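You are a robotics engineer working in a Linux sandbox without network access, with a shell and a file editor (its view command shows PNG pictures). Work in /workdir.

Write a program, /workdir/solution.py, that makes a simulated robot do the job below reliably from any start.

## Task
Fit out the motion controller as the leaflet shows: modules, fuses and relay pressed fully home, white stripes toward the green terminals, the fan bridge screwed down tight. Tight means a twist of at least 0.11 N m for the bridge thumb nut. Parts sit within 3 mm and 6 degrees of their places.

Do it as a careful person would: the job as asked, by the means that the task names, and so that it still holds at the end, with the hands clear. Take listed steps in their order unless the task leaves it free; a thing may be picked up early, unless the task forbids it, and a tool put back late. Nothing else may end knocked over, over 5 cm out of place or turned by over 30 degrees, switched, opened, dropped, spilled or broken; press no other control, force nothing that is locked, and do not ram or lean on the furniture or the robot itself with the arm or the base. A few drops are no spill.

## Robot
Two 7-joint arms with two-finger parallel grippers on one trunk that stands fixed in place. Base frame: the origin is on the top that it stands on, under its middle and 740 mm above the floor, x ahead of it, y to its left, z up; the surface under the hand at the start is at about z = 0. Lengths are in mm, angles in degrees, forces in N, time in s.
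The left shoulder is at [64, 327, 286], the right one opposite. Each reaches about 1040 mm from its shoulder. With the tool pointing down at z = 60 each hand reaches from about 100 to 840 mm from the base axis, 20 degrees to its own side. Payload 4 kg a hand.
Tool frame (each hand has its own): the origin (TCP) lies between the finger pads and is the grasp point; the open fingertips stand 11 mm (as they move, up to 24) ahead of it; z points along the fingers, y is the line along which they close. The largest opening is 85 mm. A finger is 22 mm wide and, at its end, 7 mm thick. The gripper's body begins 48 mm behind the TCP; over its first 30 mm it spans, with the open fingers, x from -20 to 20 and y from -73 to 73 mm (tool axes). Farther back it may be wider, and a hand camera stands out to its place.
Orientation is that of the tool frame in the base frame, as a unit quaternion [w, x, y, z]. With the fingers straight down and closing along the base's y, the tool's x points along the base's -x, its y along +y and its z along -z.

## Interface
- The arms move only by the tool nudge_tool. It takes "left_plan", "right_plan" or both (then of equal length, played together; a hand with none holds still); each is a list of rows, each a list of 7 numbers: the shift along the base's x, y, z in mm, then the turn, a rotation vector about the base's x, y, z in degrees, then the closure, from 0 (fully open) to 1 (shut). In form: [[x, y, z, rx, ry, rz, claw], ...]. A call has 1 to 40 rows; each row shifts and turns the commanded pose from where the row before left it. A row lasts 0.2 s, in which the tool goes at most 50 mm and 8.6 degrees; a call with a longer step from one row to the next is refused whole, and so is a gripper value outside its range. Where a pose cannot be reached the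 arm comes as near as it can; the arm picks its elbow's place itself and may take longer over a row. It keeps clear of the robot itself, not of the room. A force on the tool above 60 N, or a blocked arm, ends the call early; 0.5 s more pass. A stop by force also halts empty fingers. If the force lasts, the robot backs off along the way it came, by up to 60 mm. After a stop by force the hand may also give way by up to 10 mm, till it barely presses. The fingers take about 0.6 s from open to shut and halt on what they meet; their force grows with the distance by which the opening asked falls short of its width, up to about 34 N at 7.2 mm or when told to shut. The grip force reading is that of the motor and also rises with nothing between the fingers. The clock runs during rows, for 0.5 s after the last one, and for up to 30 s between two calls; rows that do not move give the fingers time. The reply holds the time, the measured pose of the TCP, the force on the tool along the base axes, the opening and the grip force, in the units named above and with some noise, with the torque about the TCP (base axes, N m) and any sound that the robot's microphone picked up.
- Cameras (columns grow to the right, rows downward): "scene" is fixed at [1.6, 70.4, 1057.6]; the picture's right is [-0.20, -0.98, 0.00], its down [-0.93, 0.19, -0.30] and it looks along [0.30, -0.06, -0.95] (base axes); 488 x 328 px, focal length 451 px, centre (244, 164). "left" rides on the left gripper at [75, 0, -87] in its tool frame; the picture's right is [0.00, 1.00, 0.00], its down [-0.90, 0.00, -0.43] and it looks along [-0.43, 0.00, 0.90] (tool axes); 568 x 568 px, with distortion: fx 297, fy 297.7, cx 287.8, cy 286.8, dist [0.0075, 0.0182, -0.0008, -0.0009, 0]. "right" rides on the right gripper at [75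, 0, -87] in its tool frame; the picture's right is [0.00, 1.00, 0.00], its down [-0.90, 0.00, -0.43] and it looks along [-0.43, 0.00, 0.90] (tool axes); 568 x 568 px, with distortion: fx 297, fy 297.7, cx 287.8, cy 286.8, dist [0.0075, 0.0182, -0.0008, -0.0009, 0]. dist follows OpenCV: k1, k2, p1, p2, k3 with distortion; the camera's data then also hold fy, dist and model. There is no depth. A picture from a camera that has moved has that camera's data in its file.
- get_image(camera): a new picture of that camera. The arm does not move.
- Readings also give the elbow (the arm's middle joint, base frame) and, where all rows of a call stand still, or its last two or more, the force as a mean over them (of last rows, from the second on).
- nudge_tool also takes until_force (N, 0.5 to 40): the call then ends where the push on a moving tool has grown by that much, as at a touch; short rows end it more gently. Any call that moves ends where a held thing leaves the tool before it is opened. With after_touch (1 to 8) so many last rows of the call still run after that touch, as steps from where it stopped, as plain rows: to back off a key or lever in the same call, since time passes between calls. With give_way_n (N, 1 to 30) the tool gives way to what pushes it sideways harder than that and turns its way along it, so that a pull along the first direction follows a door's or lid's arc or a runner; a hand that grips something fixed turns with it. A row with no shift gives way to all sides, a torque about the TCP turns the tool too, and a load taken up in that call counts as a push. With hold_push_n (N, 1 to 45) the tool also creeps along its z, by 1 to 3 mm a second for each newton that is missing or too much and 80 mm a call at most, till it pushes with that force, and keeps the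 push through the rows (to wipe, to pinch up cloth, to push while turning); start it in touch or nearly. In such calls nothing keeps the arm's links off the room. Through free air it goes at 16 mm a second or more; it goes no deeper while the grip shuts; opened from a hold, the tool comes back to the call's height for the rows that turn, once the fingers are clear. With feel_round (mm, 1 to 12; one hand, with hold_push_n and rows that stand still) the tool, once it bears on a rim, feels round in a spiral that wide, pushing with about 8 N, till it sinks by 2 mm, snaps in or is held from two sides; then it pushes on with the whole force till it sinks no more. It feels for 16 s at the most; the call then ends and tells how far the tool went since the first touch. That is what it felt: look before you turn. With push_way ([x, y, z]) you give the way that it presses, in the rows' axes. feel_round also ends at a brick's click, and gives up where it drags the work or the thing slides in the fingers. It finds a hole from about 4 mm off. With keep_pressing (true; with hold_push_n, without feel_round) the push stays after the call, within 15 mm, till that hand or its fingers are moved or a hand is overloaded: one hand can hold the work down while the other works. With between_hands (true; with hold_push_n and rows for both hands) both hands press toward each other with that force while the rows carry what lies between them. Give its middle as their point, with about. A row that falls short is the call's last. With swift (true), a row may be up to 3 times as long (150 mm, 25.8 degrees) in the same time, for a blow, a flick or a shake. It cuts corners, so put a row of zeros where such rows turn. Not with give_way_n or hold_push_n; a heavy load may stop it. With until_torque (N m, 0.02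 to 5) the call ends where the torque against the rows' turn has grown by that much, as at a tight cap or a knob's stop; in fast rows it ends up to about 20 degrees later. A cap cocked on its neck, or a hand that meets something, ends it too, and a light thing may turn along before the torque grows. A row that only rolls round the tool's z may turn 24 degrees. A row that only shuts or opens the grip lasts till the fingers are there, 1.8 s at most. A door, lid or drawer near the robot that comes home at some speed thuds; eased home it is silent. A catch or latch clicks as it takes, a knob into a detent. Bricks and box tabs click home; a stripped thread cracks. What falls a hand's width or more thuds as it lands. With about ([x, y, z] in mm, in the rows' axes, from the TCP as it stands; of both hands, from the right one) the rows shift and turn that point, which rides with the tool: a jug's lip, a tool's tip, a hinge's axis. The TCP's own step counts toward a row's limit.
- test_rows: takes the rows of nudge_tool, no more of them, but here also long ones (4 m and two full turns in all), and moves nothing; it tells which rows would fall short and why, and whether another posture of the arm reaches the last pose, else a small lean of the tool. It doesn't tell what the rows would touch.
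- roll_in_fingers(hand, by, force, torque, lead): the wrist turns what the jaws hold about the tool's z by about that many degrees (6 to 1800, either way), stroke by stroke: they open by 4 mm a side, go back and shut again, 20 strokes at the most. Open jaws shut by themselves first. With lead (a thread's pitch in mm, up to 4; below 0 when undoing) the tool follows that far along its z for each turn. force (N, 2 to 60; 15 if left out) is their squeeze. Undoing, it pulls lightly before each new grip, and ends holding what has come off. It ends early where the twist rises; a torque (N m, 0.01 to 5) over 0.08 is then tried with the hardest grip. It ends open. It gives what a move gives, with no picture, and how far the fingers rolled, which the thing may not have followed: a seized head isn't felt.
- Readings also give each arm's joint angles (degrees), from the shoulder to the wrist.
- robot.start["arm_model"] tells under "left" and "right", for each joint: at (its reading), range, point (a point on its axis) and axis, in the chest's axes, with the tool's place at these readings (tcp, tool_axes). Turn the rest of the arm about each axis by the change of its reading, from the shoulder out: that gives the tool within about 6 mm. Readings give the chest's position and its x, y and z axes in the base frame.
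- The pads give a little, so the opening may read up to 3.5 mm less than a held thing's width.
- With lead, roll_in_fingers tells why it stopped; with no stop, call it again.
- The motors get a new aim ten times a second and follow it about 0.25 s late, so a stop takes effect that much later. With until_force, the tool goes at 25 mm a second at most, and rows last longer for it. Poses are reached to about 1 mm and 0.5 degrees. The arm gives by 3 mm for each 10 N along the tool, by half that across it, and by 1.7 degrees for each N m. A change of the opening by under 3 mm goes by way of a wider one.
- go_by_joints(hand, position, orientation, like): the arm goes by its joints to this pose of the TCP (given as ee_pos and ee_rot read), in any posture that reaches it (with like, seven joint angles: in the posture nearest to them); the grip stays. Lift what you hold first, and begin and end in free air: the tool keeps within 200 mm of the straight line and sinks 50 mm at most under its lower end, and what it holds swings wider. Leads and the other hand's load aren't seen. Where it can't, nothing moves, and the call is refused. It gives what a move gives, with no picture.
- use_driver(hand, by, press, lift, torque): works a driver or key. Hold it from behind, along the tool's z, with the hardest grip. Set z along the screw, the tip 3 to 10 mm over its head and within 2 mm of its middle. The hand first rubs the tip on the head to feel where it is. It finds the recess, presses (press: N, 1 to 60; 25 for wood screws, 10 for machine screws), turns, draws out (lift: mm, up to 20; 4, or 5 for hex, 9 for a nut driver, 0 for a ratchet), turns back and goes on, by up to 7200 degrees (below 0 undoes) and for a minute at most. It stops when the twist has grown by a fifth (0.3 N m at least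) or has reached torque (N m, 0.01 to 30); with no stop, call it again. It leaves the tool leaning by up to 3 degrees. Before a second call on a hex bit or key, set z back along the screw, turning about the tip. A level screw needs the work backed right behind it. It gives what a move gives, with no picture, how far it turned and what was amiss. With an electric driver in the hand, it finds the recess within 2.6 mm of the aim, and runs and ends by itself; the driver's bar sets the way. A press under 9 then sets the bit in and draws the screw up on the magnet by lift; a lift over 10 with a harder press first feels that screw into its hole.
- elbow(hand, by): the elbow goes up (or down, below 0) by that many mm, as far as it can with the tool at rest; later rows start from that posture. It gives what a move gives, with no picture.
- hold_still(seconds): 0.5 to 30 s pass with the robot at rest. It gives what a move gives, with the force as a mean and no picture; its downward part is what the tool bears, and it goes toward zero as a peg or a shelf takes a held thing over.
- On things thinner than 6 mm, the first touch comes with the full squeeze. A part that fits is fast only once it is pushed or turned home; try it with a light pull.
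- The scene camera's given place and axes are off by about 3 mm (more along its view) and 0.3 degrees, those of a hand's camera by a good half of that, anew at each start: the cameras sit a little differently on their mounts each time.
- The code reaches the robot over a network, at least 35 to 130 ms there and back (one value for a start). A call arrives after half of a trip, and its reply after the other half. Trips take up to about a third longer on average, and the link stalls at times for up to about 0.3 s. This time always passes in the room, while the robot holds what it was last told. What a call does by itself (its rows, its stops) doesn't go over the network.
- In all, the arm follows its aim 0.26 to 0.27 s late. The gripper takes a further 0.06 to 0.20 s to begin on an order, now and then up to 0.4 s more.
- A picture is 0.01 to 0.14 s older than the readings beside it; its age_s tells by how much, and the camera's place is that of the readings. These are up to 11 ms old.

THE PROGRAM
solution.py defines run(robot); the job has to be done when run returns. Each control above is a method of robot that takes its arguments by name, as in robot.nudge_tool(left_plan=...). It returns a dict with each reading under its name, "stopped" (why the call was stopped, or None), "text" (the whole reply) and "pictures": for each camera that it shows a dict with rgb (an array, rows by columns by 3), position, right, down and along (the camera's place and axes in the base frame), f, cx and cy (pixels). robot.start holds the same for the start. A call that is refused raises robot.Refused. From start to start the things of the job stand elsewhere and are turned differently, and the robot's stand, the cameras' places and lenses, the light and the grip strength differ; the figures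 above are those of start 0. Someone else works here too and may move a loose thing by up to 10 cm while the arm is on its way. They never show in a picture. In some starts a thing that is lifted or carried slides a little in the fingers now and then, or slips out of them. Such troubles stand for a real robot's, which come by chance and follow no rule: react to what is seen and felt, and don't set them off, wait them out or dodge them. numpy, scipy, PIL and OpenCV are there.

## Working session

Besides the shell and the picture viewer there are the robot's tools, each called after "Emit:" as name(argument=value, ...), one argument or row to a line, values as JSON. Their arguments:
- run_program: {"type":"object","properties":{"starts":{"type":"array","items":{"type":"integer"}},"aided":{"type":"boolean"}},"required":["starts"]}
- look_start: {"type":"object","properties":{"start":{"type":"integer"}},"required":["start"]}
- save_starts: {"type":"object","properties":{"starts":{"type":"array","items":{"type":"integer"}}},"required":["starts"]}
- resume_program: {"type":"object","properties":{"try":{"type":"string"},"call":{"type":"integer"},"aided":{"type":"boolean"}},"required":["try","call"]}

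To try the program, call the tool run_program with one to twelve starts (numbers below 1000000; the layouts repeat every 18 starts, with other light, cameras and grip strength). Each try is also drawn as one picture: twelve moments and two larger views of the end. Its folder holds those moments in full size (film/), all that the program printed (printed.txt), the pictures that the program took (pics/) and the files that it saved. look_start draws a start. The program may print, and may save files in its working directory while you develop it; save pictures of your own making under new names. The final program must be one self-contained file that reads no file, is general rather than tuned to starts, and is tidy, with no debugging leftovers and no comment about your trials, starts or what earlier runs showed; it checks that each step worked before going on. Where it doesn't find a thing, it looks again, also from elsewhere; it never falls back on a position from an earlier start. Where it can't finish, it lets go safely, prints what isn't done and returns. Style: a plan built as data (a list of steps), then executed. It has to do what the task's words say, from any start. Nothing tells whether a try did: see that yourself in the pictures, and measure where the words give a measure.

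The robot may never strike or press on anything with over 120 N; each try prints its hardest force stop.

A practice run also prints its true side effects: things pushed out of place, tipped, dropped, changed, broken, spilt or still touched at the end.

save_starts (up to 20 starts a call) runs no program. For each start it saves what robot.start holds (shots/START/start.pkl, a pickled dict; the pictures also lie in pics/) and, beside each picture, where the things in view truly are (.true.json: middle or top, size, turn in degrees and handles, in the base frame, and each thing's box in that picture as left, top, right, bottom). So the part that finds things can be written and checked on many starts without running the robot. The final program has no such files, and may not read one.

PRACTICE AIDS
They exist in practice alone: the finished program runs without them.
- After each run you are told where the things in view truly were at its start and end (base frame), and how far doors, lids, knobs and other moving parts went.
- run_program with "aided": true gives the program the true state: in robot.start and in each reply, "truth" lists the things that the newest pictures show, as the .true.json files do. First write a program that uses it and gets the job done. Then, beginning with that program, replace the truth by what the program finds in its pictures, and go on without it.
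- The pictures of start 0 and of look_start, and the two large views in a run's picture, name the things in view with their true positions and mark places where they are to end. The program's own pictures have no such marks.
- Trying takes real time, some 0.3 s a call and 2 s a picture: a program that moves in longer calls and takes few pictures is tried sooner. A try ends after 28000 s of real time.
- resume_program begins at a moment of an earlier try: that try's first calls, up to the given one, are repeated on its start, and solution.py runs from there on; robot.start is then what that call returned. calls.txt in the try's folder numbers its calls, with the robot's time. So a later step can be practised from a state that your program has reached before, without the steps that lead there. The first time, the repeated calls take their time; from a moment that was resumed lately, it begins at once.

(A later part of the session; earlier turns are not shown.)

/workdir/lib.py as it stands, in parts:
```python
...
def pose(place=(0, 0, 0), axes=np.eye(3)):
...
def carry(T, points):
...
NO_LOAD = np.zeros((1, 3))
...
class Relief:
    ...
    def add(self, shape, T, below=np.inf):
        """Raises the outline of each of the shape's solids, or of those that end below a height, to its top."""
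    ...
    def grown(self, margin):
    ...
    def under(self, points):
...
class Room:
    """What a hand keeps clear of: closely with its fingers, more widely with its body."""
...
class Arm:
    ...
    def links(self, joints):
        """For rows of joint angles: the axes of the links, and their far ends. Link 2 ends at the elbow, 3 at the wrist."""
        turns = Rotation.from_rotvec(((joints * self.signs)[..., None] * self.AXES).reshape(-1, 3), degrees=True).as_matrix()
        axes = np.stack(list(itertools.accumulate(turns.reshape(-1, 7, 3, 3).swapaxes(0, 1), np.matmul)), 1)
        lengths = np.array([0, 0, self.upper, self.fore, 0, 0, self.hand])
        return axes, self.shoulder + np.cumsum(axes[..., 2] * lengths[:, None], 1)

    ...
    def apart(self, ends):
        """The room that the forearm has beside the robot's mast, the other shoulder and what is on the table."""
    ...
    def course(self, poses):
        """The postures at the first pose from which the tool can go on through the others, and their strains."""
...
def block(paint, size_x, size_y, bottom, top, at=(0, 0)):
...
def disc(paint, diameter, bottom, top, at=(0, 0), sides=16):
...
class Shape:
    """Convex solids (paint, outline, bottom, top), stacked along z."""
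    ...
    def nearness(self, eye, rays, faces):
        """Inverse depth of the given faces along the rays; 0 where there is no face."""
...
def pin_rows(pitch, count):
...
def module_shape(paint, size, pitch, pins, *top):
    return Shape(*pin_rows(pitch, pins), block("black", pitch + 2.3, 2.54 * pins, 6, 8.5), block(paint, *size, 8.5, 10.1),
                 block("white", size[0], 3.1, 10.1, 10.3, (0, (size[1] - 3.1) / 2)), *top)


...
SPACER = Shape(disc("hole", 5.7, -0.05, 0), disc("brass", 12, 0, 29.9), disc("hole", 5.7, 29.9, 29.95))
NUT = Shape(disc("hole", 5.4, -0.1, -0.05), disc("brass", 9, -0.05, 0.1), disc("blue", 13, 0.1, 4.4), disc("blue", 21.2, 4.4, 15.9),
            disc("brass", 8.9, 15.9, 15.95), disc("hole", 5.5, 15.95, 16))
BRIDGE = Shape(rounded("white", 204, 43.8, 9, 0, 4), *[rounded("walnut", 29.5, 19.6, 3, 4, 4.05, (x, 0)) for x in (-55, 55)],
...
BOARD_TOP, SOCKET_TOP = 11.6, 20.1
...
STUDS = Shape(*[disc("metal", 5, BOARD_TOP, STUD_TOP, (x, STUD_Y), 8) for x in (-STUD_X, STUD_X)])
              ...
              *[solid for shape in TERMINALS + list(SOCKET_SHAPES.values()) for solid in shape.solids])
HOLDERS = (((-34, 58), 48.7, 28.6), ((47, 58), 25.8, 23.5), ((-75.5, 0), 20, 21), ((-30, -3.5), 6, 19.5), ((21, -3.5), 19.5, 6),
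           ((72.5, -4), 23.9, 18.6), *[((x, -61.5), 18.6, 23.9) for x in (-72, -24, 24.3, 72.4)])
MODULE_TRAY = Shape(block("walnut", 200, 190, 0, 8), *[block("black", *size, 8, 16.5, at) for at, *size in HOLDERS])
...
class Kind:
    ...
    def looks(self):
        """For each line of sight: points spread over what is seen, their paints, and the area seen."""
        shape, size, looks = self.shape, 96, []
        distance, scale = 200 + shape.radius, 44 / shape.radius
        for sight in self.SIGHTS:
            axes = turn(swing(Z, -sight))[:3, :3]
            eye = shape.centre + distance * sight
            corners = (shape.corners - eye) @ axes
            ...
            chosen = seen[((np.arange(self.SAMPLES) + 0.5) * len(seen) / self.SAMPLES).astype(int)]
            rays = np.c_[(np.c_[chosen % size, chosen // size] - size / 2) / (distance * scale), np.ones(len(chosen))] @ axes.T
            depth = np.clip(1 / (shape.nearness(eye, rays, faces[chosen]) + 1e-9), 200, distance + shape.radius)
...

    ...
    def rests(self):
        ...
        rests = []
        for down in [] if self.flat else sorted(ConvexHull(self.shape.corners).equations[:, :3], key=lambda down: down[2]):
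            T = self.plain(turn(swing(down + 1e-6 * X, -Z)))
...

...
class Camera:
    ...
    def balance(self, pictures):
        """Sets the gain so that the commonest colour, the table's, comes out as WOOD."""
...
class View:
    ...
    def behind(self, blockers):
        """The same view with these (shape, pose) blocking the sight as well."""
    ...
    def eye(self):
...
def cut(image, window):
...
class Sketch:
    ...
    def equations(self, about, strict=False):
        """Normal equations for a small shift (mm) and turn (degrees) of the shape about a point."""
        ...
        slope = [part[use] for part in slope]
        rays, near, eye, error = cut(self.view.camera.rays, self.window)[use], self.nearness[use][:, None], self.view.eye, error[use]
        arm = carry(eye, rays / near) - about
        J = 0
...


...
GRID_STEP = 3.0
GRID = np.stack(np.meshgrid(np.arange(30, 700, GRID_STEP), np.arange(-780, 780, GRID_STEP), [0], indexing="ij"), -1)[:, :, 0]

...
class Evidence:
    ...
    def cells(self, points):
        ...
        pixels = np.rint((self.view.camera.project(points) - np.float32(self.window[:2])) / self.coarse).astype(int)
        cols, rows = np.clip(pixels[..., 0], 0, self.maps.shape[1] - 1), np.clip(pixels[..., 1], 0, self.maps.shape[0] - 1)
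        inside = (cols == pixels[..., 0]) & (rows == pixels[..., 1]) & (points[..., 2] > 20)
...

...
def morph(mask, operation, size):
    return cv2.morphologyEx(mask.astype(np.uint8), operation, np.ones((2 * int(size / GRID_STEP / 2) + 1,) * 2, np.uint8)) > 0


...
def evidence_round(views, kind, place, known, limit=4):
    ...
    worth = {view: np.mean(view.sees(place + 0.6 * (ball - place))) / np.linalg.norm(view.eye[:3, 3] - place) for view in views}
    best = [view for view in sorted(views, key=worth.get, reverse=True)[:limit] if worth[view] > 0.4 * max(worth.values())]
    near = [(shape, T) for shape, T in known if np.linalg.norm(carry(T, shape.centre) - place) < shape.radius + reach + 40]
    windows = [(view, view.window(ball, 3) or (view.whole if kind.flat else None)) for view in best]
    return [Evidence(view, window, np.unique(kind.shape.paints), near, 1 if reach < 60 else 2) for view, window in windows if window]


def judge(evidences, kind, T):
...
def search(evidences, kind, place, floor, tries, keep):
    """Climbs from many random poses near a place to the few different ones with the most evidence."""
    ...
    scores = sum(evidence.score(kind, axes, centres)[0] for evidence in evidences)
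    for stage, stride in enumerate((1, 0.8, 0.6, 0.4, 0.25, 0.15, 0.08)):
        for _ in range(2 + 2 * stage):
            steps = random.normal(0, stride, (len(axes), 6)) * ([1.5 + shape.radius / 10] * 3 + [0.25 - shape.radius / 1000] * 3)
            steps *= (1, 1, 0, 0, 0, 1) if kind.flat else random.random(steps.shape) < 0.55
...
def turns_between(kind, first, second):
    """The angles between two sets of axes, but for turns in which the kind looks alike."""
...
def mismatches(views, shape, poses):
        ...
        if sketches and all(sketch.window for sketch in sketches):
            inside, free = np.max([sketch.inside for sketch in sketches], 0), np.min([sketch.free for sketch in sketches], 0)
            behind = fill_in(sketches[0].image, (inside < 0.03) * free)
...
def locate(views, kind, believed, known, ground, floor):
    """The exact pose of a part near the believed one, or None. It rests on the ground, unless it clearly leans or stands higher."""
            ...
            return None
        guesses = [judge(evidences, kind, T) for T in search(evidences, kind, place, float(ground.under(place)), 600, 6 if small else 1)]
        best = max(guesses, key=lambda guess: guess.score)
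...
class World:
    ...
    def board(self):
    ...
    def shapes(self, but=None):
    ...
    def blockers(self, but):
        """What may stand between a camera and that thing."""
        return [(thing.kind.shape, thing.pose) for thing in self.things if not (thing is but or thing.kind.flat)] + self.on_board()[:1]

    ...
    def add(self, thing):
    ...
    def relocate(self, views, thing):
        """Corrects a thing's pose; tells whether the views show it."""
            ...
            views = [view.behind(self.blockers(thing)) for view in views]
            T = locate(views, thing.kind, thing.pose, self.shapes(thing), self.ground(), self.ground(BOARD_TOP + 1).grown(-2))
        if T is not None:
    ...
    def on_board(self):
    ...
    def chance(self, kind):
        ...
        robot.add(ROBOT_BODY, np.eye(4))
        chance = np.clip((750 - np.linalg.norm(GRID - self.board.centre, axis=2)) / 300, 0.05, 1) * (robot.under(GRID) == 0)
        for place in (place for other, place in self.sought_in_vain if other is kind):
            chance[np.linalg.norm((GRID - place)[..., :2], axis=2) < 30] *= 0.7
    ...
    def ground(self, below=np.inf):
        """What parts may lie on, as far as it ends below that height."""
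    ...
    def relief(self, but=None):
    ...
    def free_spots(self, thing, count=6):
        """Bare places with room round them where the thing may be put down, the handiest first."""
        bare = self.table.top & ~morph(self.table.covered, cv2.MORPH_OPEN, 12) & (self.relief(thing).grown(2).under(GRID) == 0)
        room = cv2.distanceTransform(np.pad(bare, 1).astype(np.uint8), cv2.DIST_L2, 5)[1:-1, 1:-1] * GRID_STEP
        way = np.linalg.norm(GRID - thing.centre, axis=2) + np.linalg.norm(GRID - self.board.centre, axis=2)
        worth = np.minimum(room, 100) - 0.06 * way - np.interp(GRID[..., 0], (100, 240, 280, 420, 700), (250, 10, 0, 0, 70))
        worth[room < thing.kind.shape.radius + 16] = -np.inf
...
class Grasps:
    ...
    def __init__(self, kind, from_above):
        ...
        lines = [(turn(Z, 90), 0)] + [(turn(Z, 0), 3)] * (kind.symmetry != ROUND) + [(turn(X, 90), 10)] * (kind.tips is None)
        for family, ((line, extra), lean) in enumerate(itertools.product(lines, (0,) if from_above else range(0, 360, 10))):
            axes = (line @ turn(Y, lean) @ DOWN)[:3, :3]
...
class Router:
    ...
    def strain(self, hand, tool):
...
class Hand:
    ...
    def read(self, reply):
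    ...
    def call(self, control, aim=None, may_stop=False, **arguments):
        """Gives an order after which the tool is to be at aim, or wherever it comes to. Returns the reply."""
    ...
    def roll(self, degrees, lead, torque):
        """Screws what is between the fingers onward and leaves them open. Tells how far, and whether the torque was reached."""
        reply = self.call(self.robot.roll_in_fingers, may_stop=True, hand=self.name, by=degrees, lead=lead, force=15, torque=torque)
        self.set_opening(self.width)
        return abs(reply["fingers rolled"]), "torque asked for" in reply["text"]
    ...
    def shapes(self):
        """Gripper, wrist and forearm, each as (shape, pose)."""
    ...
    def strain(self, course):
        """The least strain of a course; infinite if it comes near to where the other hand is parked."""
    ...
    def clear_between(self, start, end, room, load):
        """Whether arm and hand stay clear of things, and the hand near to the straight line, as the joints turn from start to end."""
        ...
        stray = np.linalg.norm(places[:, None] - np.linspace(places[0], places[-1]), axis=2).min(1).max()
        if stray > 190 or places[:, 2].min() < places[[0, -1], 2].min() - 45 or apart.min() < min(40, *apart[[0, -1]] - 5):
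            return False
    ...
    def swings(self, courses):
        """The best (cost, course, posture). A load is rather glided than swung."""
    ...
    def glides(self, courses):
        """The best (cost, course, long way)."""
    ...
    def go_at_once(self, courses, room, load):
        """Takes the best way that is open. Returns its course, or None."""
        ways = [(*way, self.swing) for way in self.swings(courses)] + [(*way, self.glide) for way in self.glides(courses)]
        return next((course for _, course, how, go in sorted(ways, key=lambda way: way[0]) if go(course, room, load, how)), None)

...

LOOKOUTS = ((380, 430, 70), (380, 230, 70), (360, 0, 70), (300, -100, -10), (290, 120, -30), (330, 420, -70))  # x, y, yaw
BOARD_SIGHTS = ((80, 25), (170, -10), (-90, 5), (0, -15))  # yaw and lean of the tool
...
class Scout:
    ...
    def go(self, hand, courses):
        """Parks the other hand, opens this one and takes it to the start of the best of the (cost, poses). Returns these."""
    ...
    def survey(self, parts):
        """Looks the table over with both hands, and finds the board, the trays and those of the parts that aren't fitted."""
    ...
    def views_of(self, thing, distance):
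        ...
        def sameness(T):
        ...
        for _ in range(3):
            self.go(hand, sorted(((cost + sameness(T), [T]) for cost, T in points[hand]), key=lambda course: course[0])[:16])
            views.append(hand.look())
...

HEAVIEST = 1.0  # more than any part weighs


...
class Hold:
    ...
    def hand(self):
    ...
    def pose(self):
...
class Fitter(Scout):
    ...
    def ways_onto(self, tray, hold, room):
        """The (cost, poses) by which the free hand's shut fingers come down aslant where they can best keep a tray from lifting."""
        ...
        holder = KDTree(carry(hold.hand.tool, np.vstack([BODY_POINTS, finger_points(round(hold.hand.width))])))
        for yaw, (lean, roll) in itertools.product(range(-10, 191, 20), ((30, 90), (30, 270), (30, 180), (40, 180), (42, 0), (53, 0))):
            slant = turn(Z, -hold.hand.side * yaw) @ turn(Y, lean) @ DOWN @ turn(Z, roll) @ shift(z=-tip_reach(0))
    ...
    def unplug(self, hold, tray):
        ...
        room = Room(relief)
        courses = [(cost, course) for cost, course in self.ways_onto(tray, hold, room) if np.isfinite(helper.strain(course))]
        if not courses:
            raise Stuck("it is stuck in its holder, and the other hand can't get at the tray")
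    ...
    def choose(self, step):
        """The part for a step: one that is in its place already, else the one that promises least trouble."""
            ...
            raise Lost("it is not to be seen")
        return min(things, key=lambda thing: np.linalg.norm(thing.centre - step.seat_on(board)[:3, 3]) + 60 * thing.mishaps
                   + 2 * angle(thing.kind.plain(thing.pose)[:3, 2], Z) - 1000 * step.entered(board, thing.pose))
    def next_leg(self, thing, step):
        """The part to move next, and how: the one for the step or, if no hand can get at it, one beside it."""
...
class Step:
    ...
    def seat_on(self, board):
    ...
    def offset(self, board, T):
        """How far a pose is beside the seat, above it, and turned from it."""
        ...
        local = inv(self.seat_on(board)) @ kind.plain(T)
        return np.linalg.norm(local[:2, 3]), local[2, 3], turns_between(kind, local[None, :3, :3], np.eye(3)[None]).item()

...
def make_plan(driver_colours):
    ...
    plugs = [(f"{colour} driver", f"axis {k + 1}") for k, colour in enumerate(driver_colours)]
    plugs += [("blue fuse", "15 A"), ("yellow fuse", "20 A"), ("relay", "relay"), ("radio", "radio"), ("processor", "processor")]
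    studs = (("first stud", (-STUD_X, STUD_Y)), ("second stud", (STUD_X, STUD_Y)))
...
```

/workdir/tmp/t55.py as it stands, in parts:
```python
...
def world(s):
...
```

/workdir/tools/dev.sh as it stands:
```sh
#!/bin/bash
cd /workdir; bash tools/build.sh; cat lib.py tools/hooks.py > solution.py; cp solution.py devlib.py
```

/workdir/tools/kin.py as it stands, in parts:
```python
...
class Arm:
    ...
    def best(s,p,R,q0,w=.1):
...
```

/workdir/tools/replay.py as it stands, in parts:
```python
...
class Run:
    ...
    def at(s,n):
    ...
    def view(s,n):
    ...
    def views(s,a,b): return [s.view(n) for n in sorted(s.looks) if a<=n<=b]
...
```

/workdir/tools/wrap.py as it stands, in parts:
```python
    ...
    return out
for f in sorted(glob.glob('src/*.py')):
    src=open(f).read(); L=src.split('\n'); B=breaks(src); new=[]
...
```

```bash
cd /workdir && cat > tmp/tidy2.py <<'E'
import glob
R={
'turns = Rotation.from_rotvec(((joints':'rotvecs = (joints * self.signs)[..., None] * self.AXES\nturns = Rotation.from_rotvec(rotvecs.reshape(-1, 3), degrees=True).as_matrix()',
'rays = np.c_[(np.c_[chosen % size':'flat = (np.c_[chosen % size, chosen // size] - size / 2) / (distance * scale)\nrays = np.c_[flat, np.ones(len(chosen))] @ axes.T',
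'for down in [] if self.flat':'normals = [] if self.flat else ConvexHull(self.shape.corners).equations[:, :3]\nfor down in sorted(normals, key=lambda normal: normal[2]):',
'rays, near, eye, error = cut(':'rays, near = cut(self.view.camera.rays, self.window)[use], self.nearness[use][:, None]\neye, error = self.view.eye, error[use]',
'GRID = np.stack(':'GRID = np.moveaxis(np.mgrid[30:700:GRID_STEP, -780:780:GRID_STEP, 0:1][..., 0], 0, -1)',
'cols, rows = np.clip(pixels[..., 0]':'cols, rows = (np.clip(pixels[..., k], 0, self.maps.shape[1 - k] - 1) for k in (0, 1))',
'return cv2.morphologyEx(':'side = 2 * int(size / GRID_STEP / 2) + 1\nreturn cv2.morphologyEx(mask.astype(np.uint8), operation, np.ones((side, side), np.uint8))',
'best = [view for view in sorted(views':'best = sorted(views, key=worth.get, reverse=True)[:limit]\nbest = [view for view in best if worth[view] > 0.4 * worth[best[0]]]',
'near = [(shape, T) for shape, T in known':'near = [(shape, T) for shape, T in known\n        if np.linalg.norm(carry(T, shape.centre) - place) < shape.radius + reach + 40]',
'steps = random.normal(0, stride':'steps = random.normal(0, stride, (len(axes), 6)) * scale',
'for stage, stride in enumerate((1, 0.8':'scale = np.repeat((1.5 + shape.radius / 10, 0.25 - shape.radius / 1000), 3)\nfor stage, stride in enumerate((1, 0.8, 0.6, 0.4, 0.25, 0.15, 0.08)):',
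'inside, free = np.max([sketch.inside':'inside = np.max([sketch.inside for sketch in sketches], 0)\nfree = np.min([sketch.free for sketch in sketches], 0)',
'guesses = [judge(evidences, kind, T) for T in search':'poses = search(evidences, kind, place, float(ground.under(place)), 600, 6 if small else 1)\nguesses = [judge(evidences, kind, T) for T in poses]',
'return [(thing.kind.shape, thing.pose) for thing in self.things if not (thing is but':'parts = [thing for thing in self.things if not (thing is but or thing.kind.flat)]\nreturn [(part.kind.shape, part.pose) for part in parts] + [(STUDS, self.board.pose)]',
'T = locate(views, thing.kind, thing.pose':'floor = self.ground(BOARD_TOP + 1).grown(-2)\nT = locate(views, thing.kind, thing.pose, self.shapes(thing), self.ground(), floor)',
'chance = np.clip((750':'chance = np.clip((750 - np.linalg.norm(GRID - self.board.centre, axis=2)) / 300, 0.05, 1)\nchance[robot.under(GRID) > 0] = 0',
'bare = self.table.top & ~morph':'bare = self.table.top & ~morph(self.table.covered, cv2.MORPH_OPEN, 12)\nbare &= self.relief(thing).grown(2).under(GRID) == 0',
'worth = np.minimum(room, 100)':'awkward = np.interp(GRID[..., 0], (100, 240, 280, 420, 700), (250, 10, 0, 0, 70))\nworth = np.minimum(room, 100) - 0.06 * way - awkward',
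'for family, ((line, extra), lean) in':'leans = (0,) if from_above else range(0, 360, 10)\nfor family, ((line, extra), lean) in enumerate(itertools.product(lines, leans)):',
'reply = self.call(self.robot.roll_in_fingers':'reply = self.call(self.robot.roll_in_fingers, may_stop=True,\n                  hand=self.name, by=degrees, lead=lead, force=15, torque=torque)',
'if stray > 190 or':'sag = places[[0, -1], 2].min() - places[:, 2].min()\nif stray > 190 or sag > 45 or apart.min() < min(40, *apart[[0, -1]] - 5):',
'ways = [(*way, self.swing)':'ways = [(*way, self.swing) for way in self.swings(courses)]\nways += [(*way, self.glide) for way in self.glides(courses)]',
'LOOKOUTS = ':'# x, y and yaw of the left hand; the right one's are their mirror images.\nLOOKOUTS = ((380, 430, 70), (380, 230, 70), (360, 0, 70), (300, -100, -10), (290, 120, -30), (330, 420, -70))',
'self.go(hand, sorted(((cost + sameness':'courses = [(cost + sameness(T), [T]) for cost, T in points[hand]]\nself.go(hand, sorted(courses, key=lambda course: course[0])[:16])',
'for yaw, (lean, roll) in itertools.product(range(-10, 191':'for yaw, (lean, roll) in itertools.product(range(-10, 191, 20), SLANTS):',
'HEAVIEST = ':'HEAVIEST = 1.0  # more than any part weighs\nSLANTS = ((30, 90), (30, 270), (30, 180), (40, 180), (42, 0), (53, 0))  # lean and roll of a hand that keeps a tray down',
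'courses = [(cost, course) for cost, course in self.ways_onto':'courses = [(cost, course) for cost, course in self.ways_onto(tray, hold, room)\n           if np.isfinite(helper.strain(course))]',
'return min(things, key=lambda thing: np.linalg.norm(thing.centre':'seat = step.seat_on(board)[:3, 3]\nreturn min(things, key=lambda thing: np.linalg.norm(thing.centre - seat) + 60 * thing.mishaps',
'return np.linalg.norm(local[:2, 3]), local[2, 3]':'turned = turns_between(kind, local[None, :3, :3], np.eye(3)[None]).item()\nreturn np.linalg.norm(local[:2, 3]), local[2, 3], turned',
'plugs += [("blue fuse"':'plugs += [("blue fuse", "15 A"), ("yellow fuse", "20 A")]\nplugs += [("relay", "relay"), ("radio", "radio"), ("processor", "processor")]',
'HOLDERS = (((-34':'HOLDERS = (((-34, 58), 48.7, 28.6), ((47, 58), 25.8, 23.5),\n           ((-75.5, 0), 20, 21), ((-30, -3.5), 6, 19.5), ((21, -3.5), 19.5, 6), ((72.5, -4), 23.9, 18.6),',
'((72.5, -4), 23.9, 18.6), *[':'*[((x, -61.5), 18.6, 23.9) for x in (-72, -24, 24.3, 72.4)])',
'NUT = Shape(':'NUT = Shape(disc("hole", 5.4, -0.1, -0.05), disc("brass", 9, -0.05, 0.1), disc("blue", 13, 0.1, 4.4),',
'disc("brass", 8.9, 15.9':'disc("blue", 21.2, 4.4, 15.9), disc("brass", 8.9, 15.9, 15.95), disc("hole", 5.5, 15.95, 16))',
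'return Shape(*pin_rows(pitch, pins)':'stripe = block("white", size[0], 3.1, 10.1, 10.3, (0, (size[1] - 3.1) / 2))\nreturn Shape(*pin_rows(pitch, pins), block("black", pitch + 2.3, 2.54 * pins, 6, 8.5),',
'block("white", size[0], 3.1':'block(paint, *size, 8.5, 10.1), stripe, *top)',
}
used=set()
for f in sorted(glob.glob('src/*.py')):
    out=[]
    for l in open(f).read().split('\n'):
        k=next((k for k in R if l.strip().startswith(k)),None)
        if k:
            assert k not in used,k
            used.add(k); ind=l[:len(l)-len(l.lstrip())]; out+=[ind+x for x in R[k].split('\n')]
        else: out.append(l)
    open(f,'w').write('\n'.join(out))
print(set(R)-used)
E
python3 tmp/tidy2.py; python3 tools/wrap.py write | cut -c1-130; tools/dev.sh; awk 'length>120' lib.py | wc -l; wc -l lib.py
cat > tmp/unused.py <<'E'
import ast,collections,builtins
src=open('lib.py').read(); T=ast.parse(src); use=collections.Counter()
for n in ast.walk(T):
    if isinstance(n,ast.Name) and isinstance(n.ctx,ast.Load): use[n.id]+=1
    if isinstance(n,ast.Attribute) and isinstance(n.ctx,ast.Load): use[n.attr]+=1
for n in ast.walk(T):
    if isinstance(n,(ast.FunctionDef,ast.ClassDef)) and not use[n.name] and n.name[0]!='_': print('unused def',n.name)
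    if isinstance(n,ast.Name) and isinstance(n.ctx,ast.Store) and not use[n.id] and n.id!='_': print('unused name',n.id,n.lineno)
    if isinstance(n,ast.Attribute) and isinstance(n.ctx,ast.Store) and not use[n.attr]: print('unused attr',n.attr)
    if isinstance(n,ast.alias) and not use[n.asname or n.name]: print('unused import',n.name)
    if isinstance(n,ast.FunctionDef):
        loads={m.id for m in ast.walk(n) if isinstance(m,ast.Name) and isinstance(m.ctx,ast.Load)}
        for m in ast.walk(n):
            nm=m.id if isinstance(m,ast.Name) and isinstance(m.ctx,ast.Store) else m.arg if isinstance(m,ast.arg) else None
            if nm and nm not in loads and nm not in('_','self'): print('unused local',n.name,nm)
E
python3 tmp/unused.py; OMP_NUM_THREADS=1 python3 -c "
import lib,numpy as np
G=np.stack(np.meshgrid(np.arange(30, 700, 3.), np.arange(-780, 780, 3.), [0], indexing='ij'), -1)[:, :, 0]
print(G.shape,lib.GRID.shape,np.abs(G-lib.GRID).max(),lib.GRID.flags['C_CONTIGUOUS'])"; cat tmp/t79.py | head -30
```

```text
0
2346 lib.py
unused def run
unused attr labelled
(224, 520, 3) (224, 520, 3) 0.0 True
import sys;sys.path.insert(0,'tools')
from replay import *
for d in sys.argv[1:]:
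    r=Run(d.replace('runs/',''));f=r.f;views=r.views(0,r.states[0]);T={}
    for v in views:
        for x in r.looks[v.n]['truth']: T[x['name'],tuple(np.round(x['centre'],-1))]=x
    devlib.D.truth=list(T.values())
    def ov(h):
        vs=[v for v in views[:12] if v.camera is h.camera];h.camera.balance([v.rgb for v in vs]);return vs
    f.overview=ov;f.board_views=lambda h:[v.behind(f.world.on_board()) for v in views[12:] if v.camera is h.camera]
    t0=time.time();f.survey(parts_for);print(d[-2:],len(views),len(f.world.things),round(time.time()-t0),flush=True)
    for t in f.world.loose:
        ts=[x for x in devlib.D.truth if devlib._N.get(x['name'],x['name'])==t.kind.name];e=min([np.linalg.norm(t.centre-x['centre']) for x in ts] or [99])
        if e>7: print('   ',t.kind.name,versus(t.kind,t.pose))  File "/workdir/tmp/tidy2.py", line 2
    R={
      ^
SyntaxError: '{' was never closed
```

```bash
cd /workdir && cp tmp/src_033/*.py src/ && python3 tmp/tidy1.py >/dev/null && sed -i "s/the right one's are their mirror images/mirrored for the right one/" tmp/tidy2.py && python3 tmp/tidy2.py && sed -i '/self.labelled = /d' src/e_finding.py && sed -i 's/^GRID = np.moveaxis(np.mgrid\[30:700:GRID_STEP, -780:780:GRID_STEP, 0:1\]\[..., 0\], 0, -1)/GRID = np.dstack(np.mgrid[30:700:GRID_STEP, -780:780:GRID_STEP, 0:1])/' src/e_finding.py && python3 tools/wrap.py write | cut -c1-130; tools/dev.sh; awk 'length>120' lib.py | wc -l; wc -l lib.py; python3 tmp/unused.py; OMP_NUM_THREADS=1 python3 -c "
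import lib,numpy as np
G=np.stack(np.meshgrid(np.arange(30, 700, 3.), np.arange(-780, 780, 3.), [0], indexing='ij'), -1)[:, :, 0]
print(G.shape,lib.GRID.shape,np.abs(G-lib.GRID).max(),lib.GRID.flags['C_CONTIGUOUS'])"; OMP_NUM_THREADS=1 python3 tmp/t79.py runs/030_start61; grep -n "def blockers" -A4 lib.py; grep -n "blockers(" lib.py
```

```text
set()
0
2342 lib.py
unused def run
(224, 520, 3) (224, 520, 3) 0.0 True
1246:    def blockers(self, but):
1247-        """What may stand between a camera and that thing."""
1248-        parts = [thing for thing in self.things if not (thing is but or thing.kind.flat)]
1249-        return [(part.kind.shape, part.pose) for part in parts] + [(STUDS, self.board.pose)]
1250-
1246:    def blockers(self, but):
1274:            views = [view.behind(self.blockers(thing)) for view in views]
1925:        kind, view = thing.kind, view.behind(self.world.blockers(thing))Traceback (most recent call last):
  File "/workdir/tmp/t79.py", line 11, in <module>
    t0=time.time();f.survey(parts_for);print(d[-2:],len(views),len(f.world.things),round(time.time()-t0),flush=True)
                   ~~~~~~~~^^^^^^^^^^^
  File "/workdir/devlib.py", line 2384, in new
    try: r = old(*a, **k)
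             ~~~^^^^^^^^^
  File "/workdir/devlib.py", line 2384, in new
    try: r = old(*a, **k)
             ~~~^^^^^^^^^
  File "/workdir/devlib.py", line 1871, in survey
    world.take_in(views + near, parts(self.driver_colours))
    ~~~~~~~~~~~~~^^^^^^^^^^^^^^^^^^^^^^^^^^^^^^^^^^^^^^^^^^
  File "/workdir/devlib.py", line 1259, in take_in
    for match in find(views, wanted, self.shapes(), self.chance) if wanted else []:
                 ~~~~^^^^^^^^^^^^^^^^^^^^^^^^^^^^^^^^^^^^^^^^^^^
  File "/workdir/devlib.py", line 1064, in find
    chance = chance_for(kind)
  File "/workdir/devlib.py", line 1309, in chance
    chance[morph(bulky, cv2.MORPH_DILATE, 24)] *= 0.5
    ~~~~~~^^^^^^^^^^^^^^^^^^^^^^^^^^^^^^^^^^^^
IndexError: index 255 is out of bounds for axis 0 with size 224
```

```bash
cd /workdir && sed -i 's/operation, np.ones((side, side), np.uint8))$/operation, np.ones((side, side), np.uint8)) > 0/' src/e_finding.py && cat > tmp/equiv.py <<'E'
import sys;sys.path.insert(0,'tools')
from replay import *
np.set_printoptions(precision=2)
for d in ('030_start61','030_start60'):
    r=Run(d);f=r.f;views=r.views(0,r.states[0])
    def ov(h):
        vs=[v for v in views[:12] if v.camera is h.camera];h.camera.balance([v.rgb for v in vs]);return vs
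    f.overview=ov;f.board_views=lambda h:[v.behind(f.world.on_board()) for v in views[12:] if v.camera is h.camera]
    f.survey(parts_for)
    for t in f.world.things: print(t.kind.name,t.pose[:3].ravel())
    for a,b in list(zip(r.states,r.states[1:]))[::3]:
        f=r.at(a); step=r.step; t=f.choose(step); vs=r.views(a,b)[:3]
        print(a,f.world.relocate(vs,t),t.pose[:3].ravel(),np.ravel(f.world.free_spots(t)))
        t,leg=f.next_leg(t,step); print(leg.hand.name,round(leg.whole_cost,2),leg.grasp[:3].ravel(),leg.target[:3].ravel(),leg.last,leg.widths,leg.opening)
        print([round(w[0],2) for w in leg.hand.swings(leg.courses)[:4]],[leg.hand.clear_between(leg.hand.joints,w[2],Room(f.world.relief()),NO_LOAD) for w in leg.hand.swings(leg.courses)[::4]],step.offset(f.world.board,t.pose))
E
tools/dev.sh; OMP_NUM_THREADS=1 python3 tmp/equiv.py > tmp/new.txt 2>&1; mv src tmp/src_new; cp -r tmp/src_033 src; tools/dev.sh;  OMP_NUM_THREADS=1 python3 tmp/equiv.py > tmp/old.txt 2>&1; cp lib.py tmp/lib_old.py; rm -r src; mv tmp/src_new src; tools/dev.sh; wc -l tmp/old.txt tmp/new.txt; diff tmp/old.txt tmp/new.txt | cut -c1-200 | head -12; tail -2 tmp/new.txt | cut -c1-200
```

```text
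   75 tmp/old.txt
   75 tmp/new.txt
  150 total
right 32.59 [-0.   -1.    0.    0.   -1.    0.    0.    6.   -0.    0.   -1.   27.46] [   0.87    0.5    -0.    450.     -0.5     0.87   -0.   -147.     -0.      0.      1.      0.1 ] False (np.float6
[np.float64(20.73), np.float64(25.93), np.float64(31.53), np.float64(32.96)] [True, True, True, True, False, False, True, False, True, True] (np.float64(163.43657632704392), np.float64(-46.20125977199
```

```bash
cd /workdir && cp lib.py solution.py && cp -r src tmp/src_034 && grep -n "open(\|truth\|pickle" solution.py
```

```text
(no output)
```

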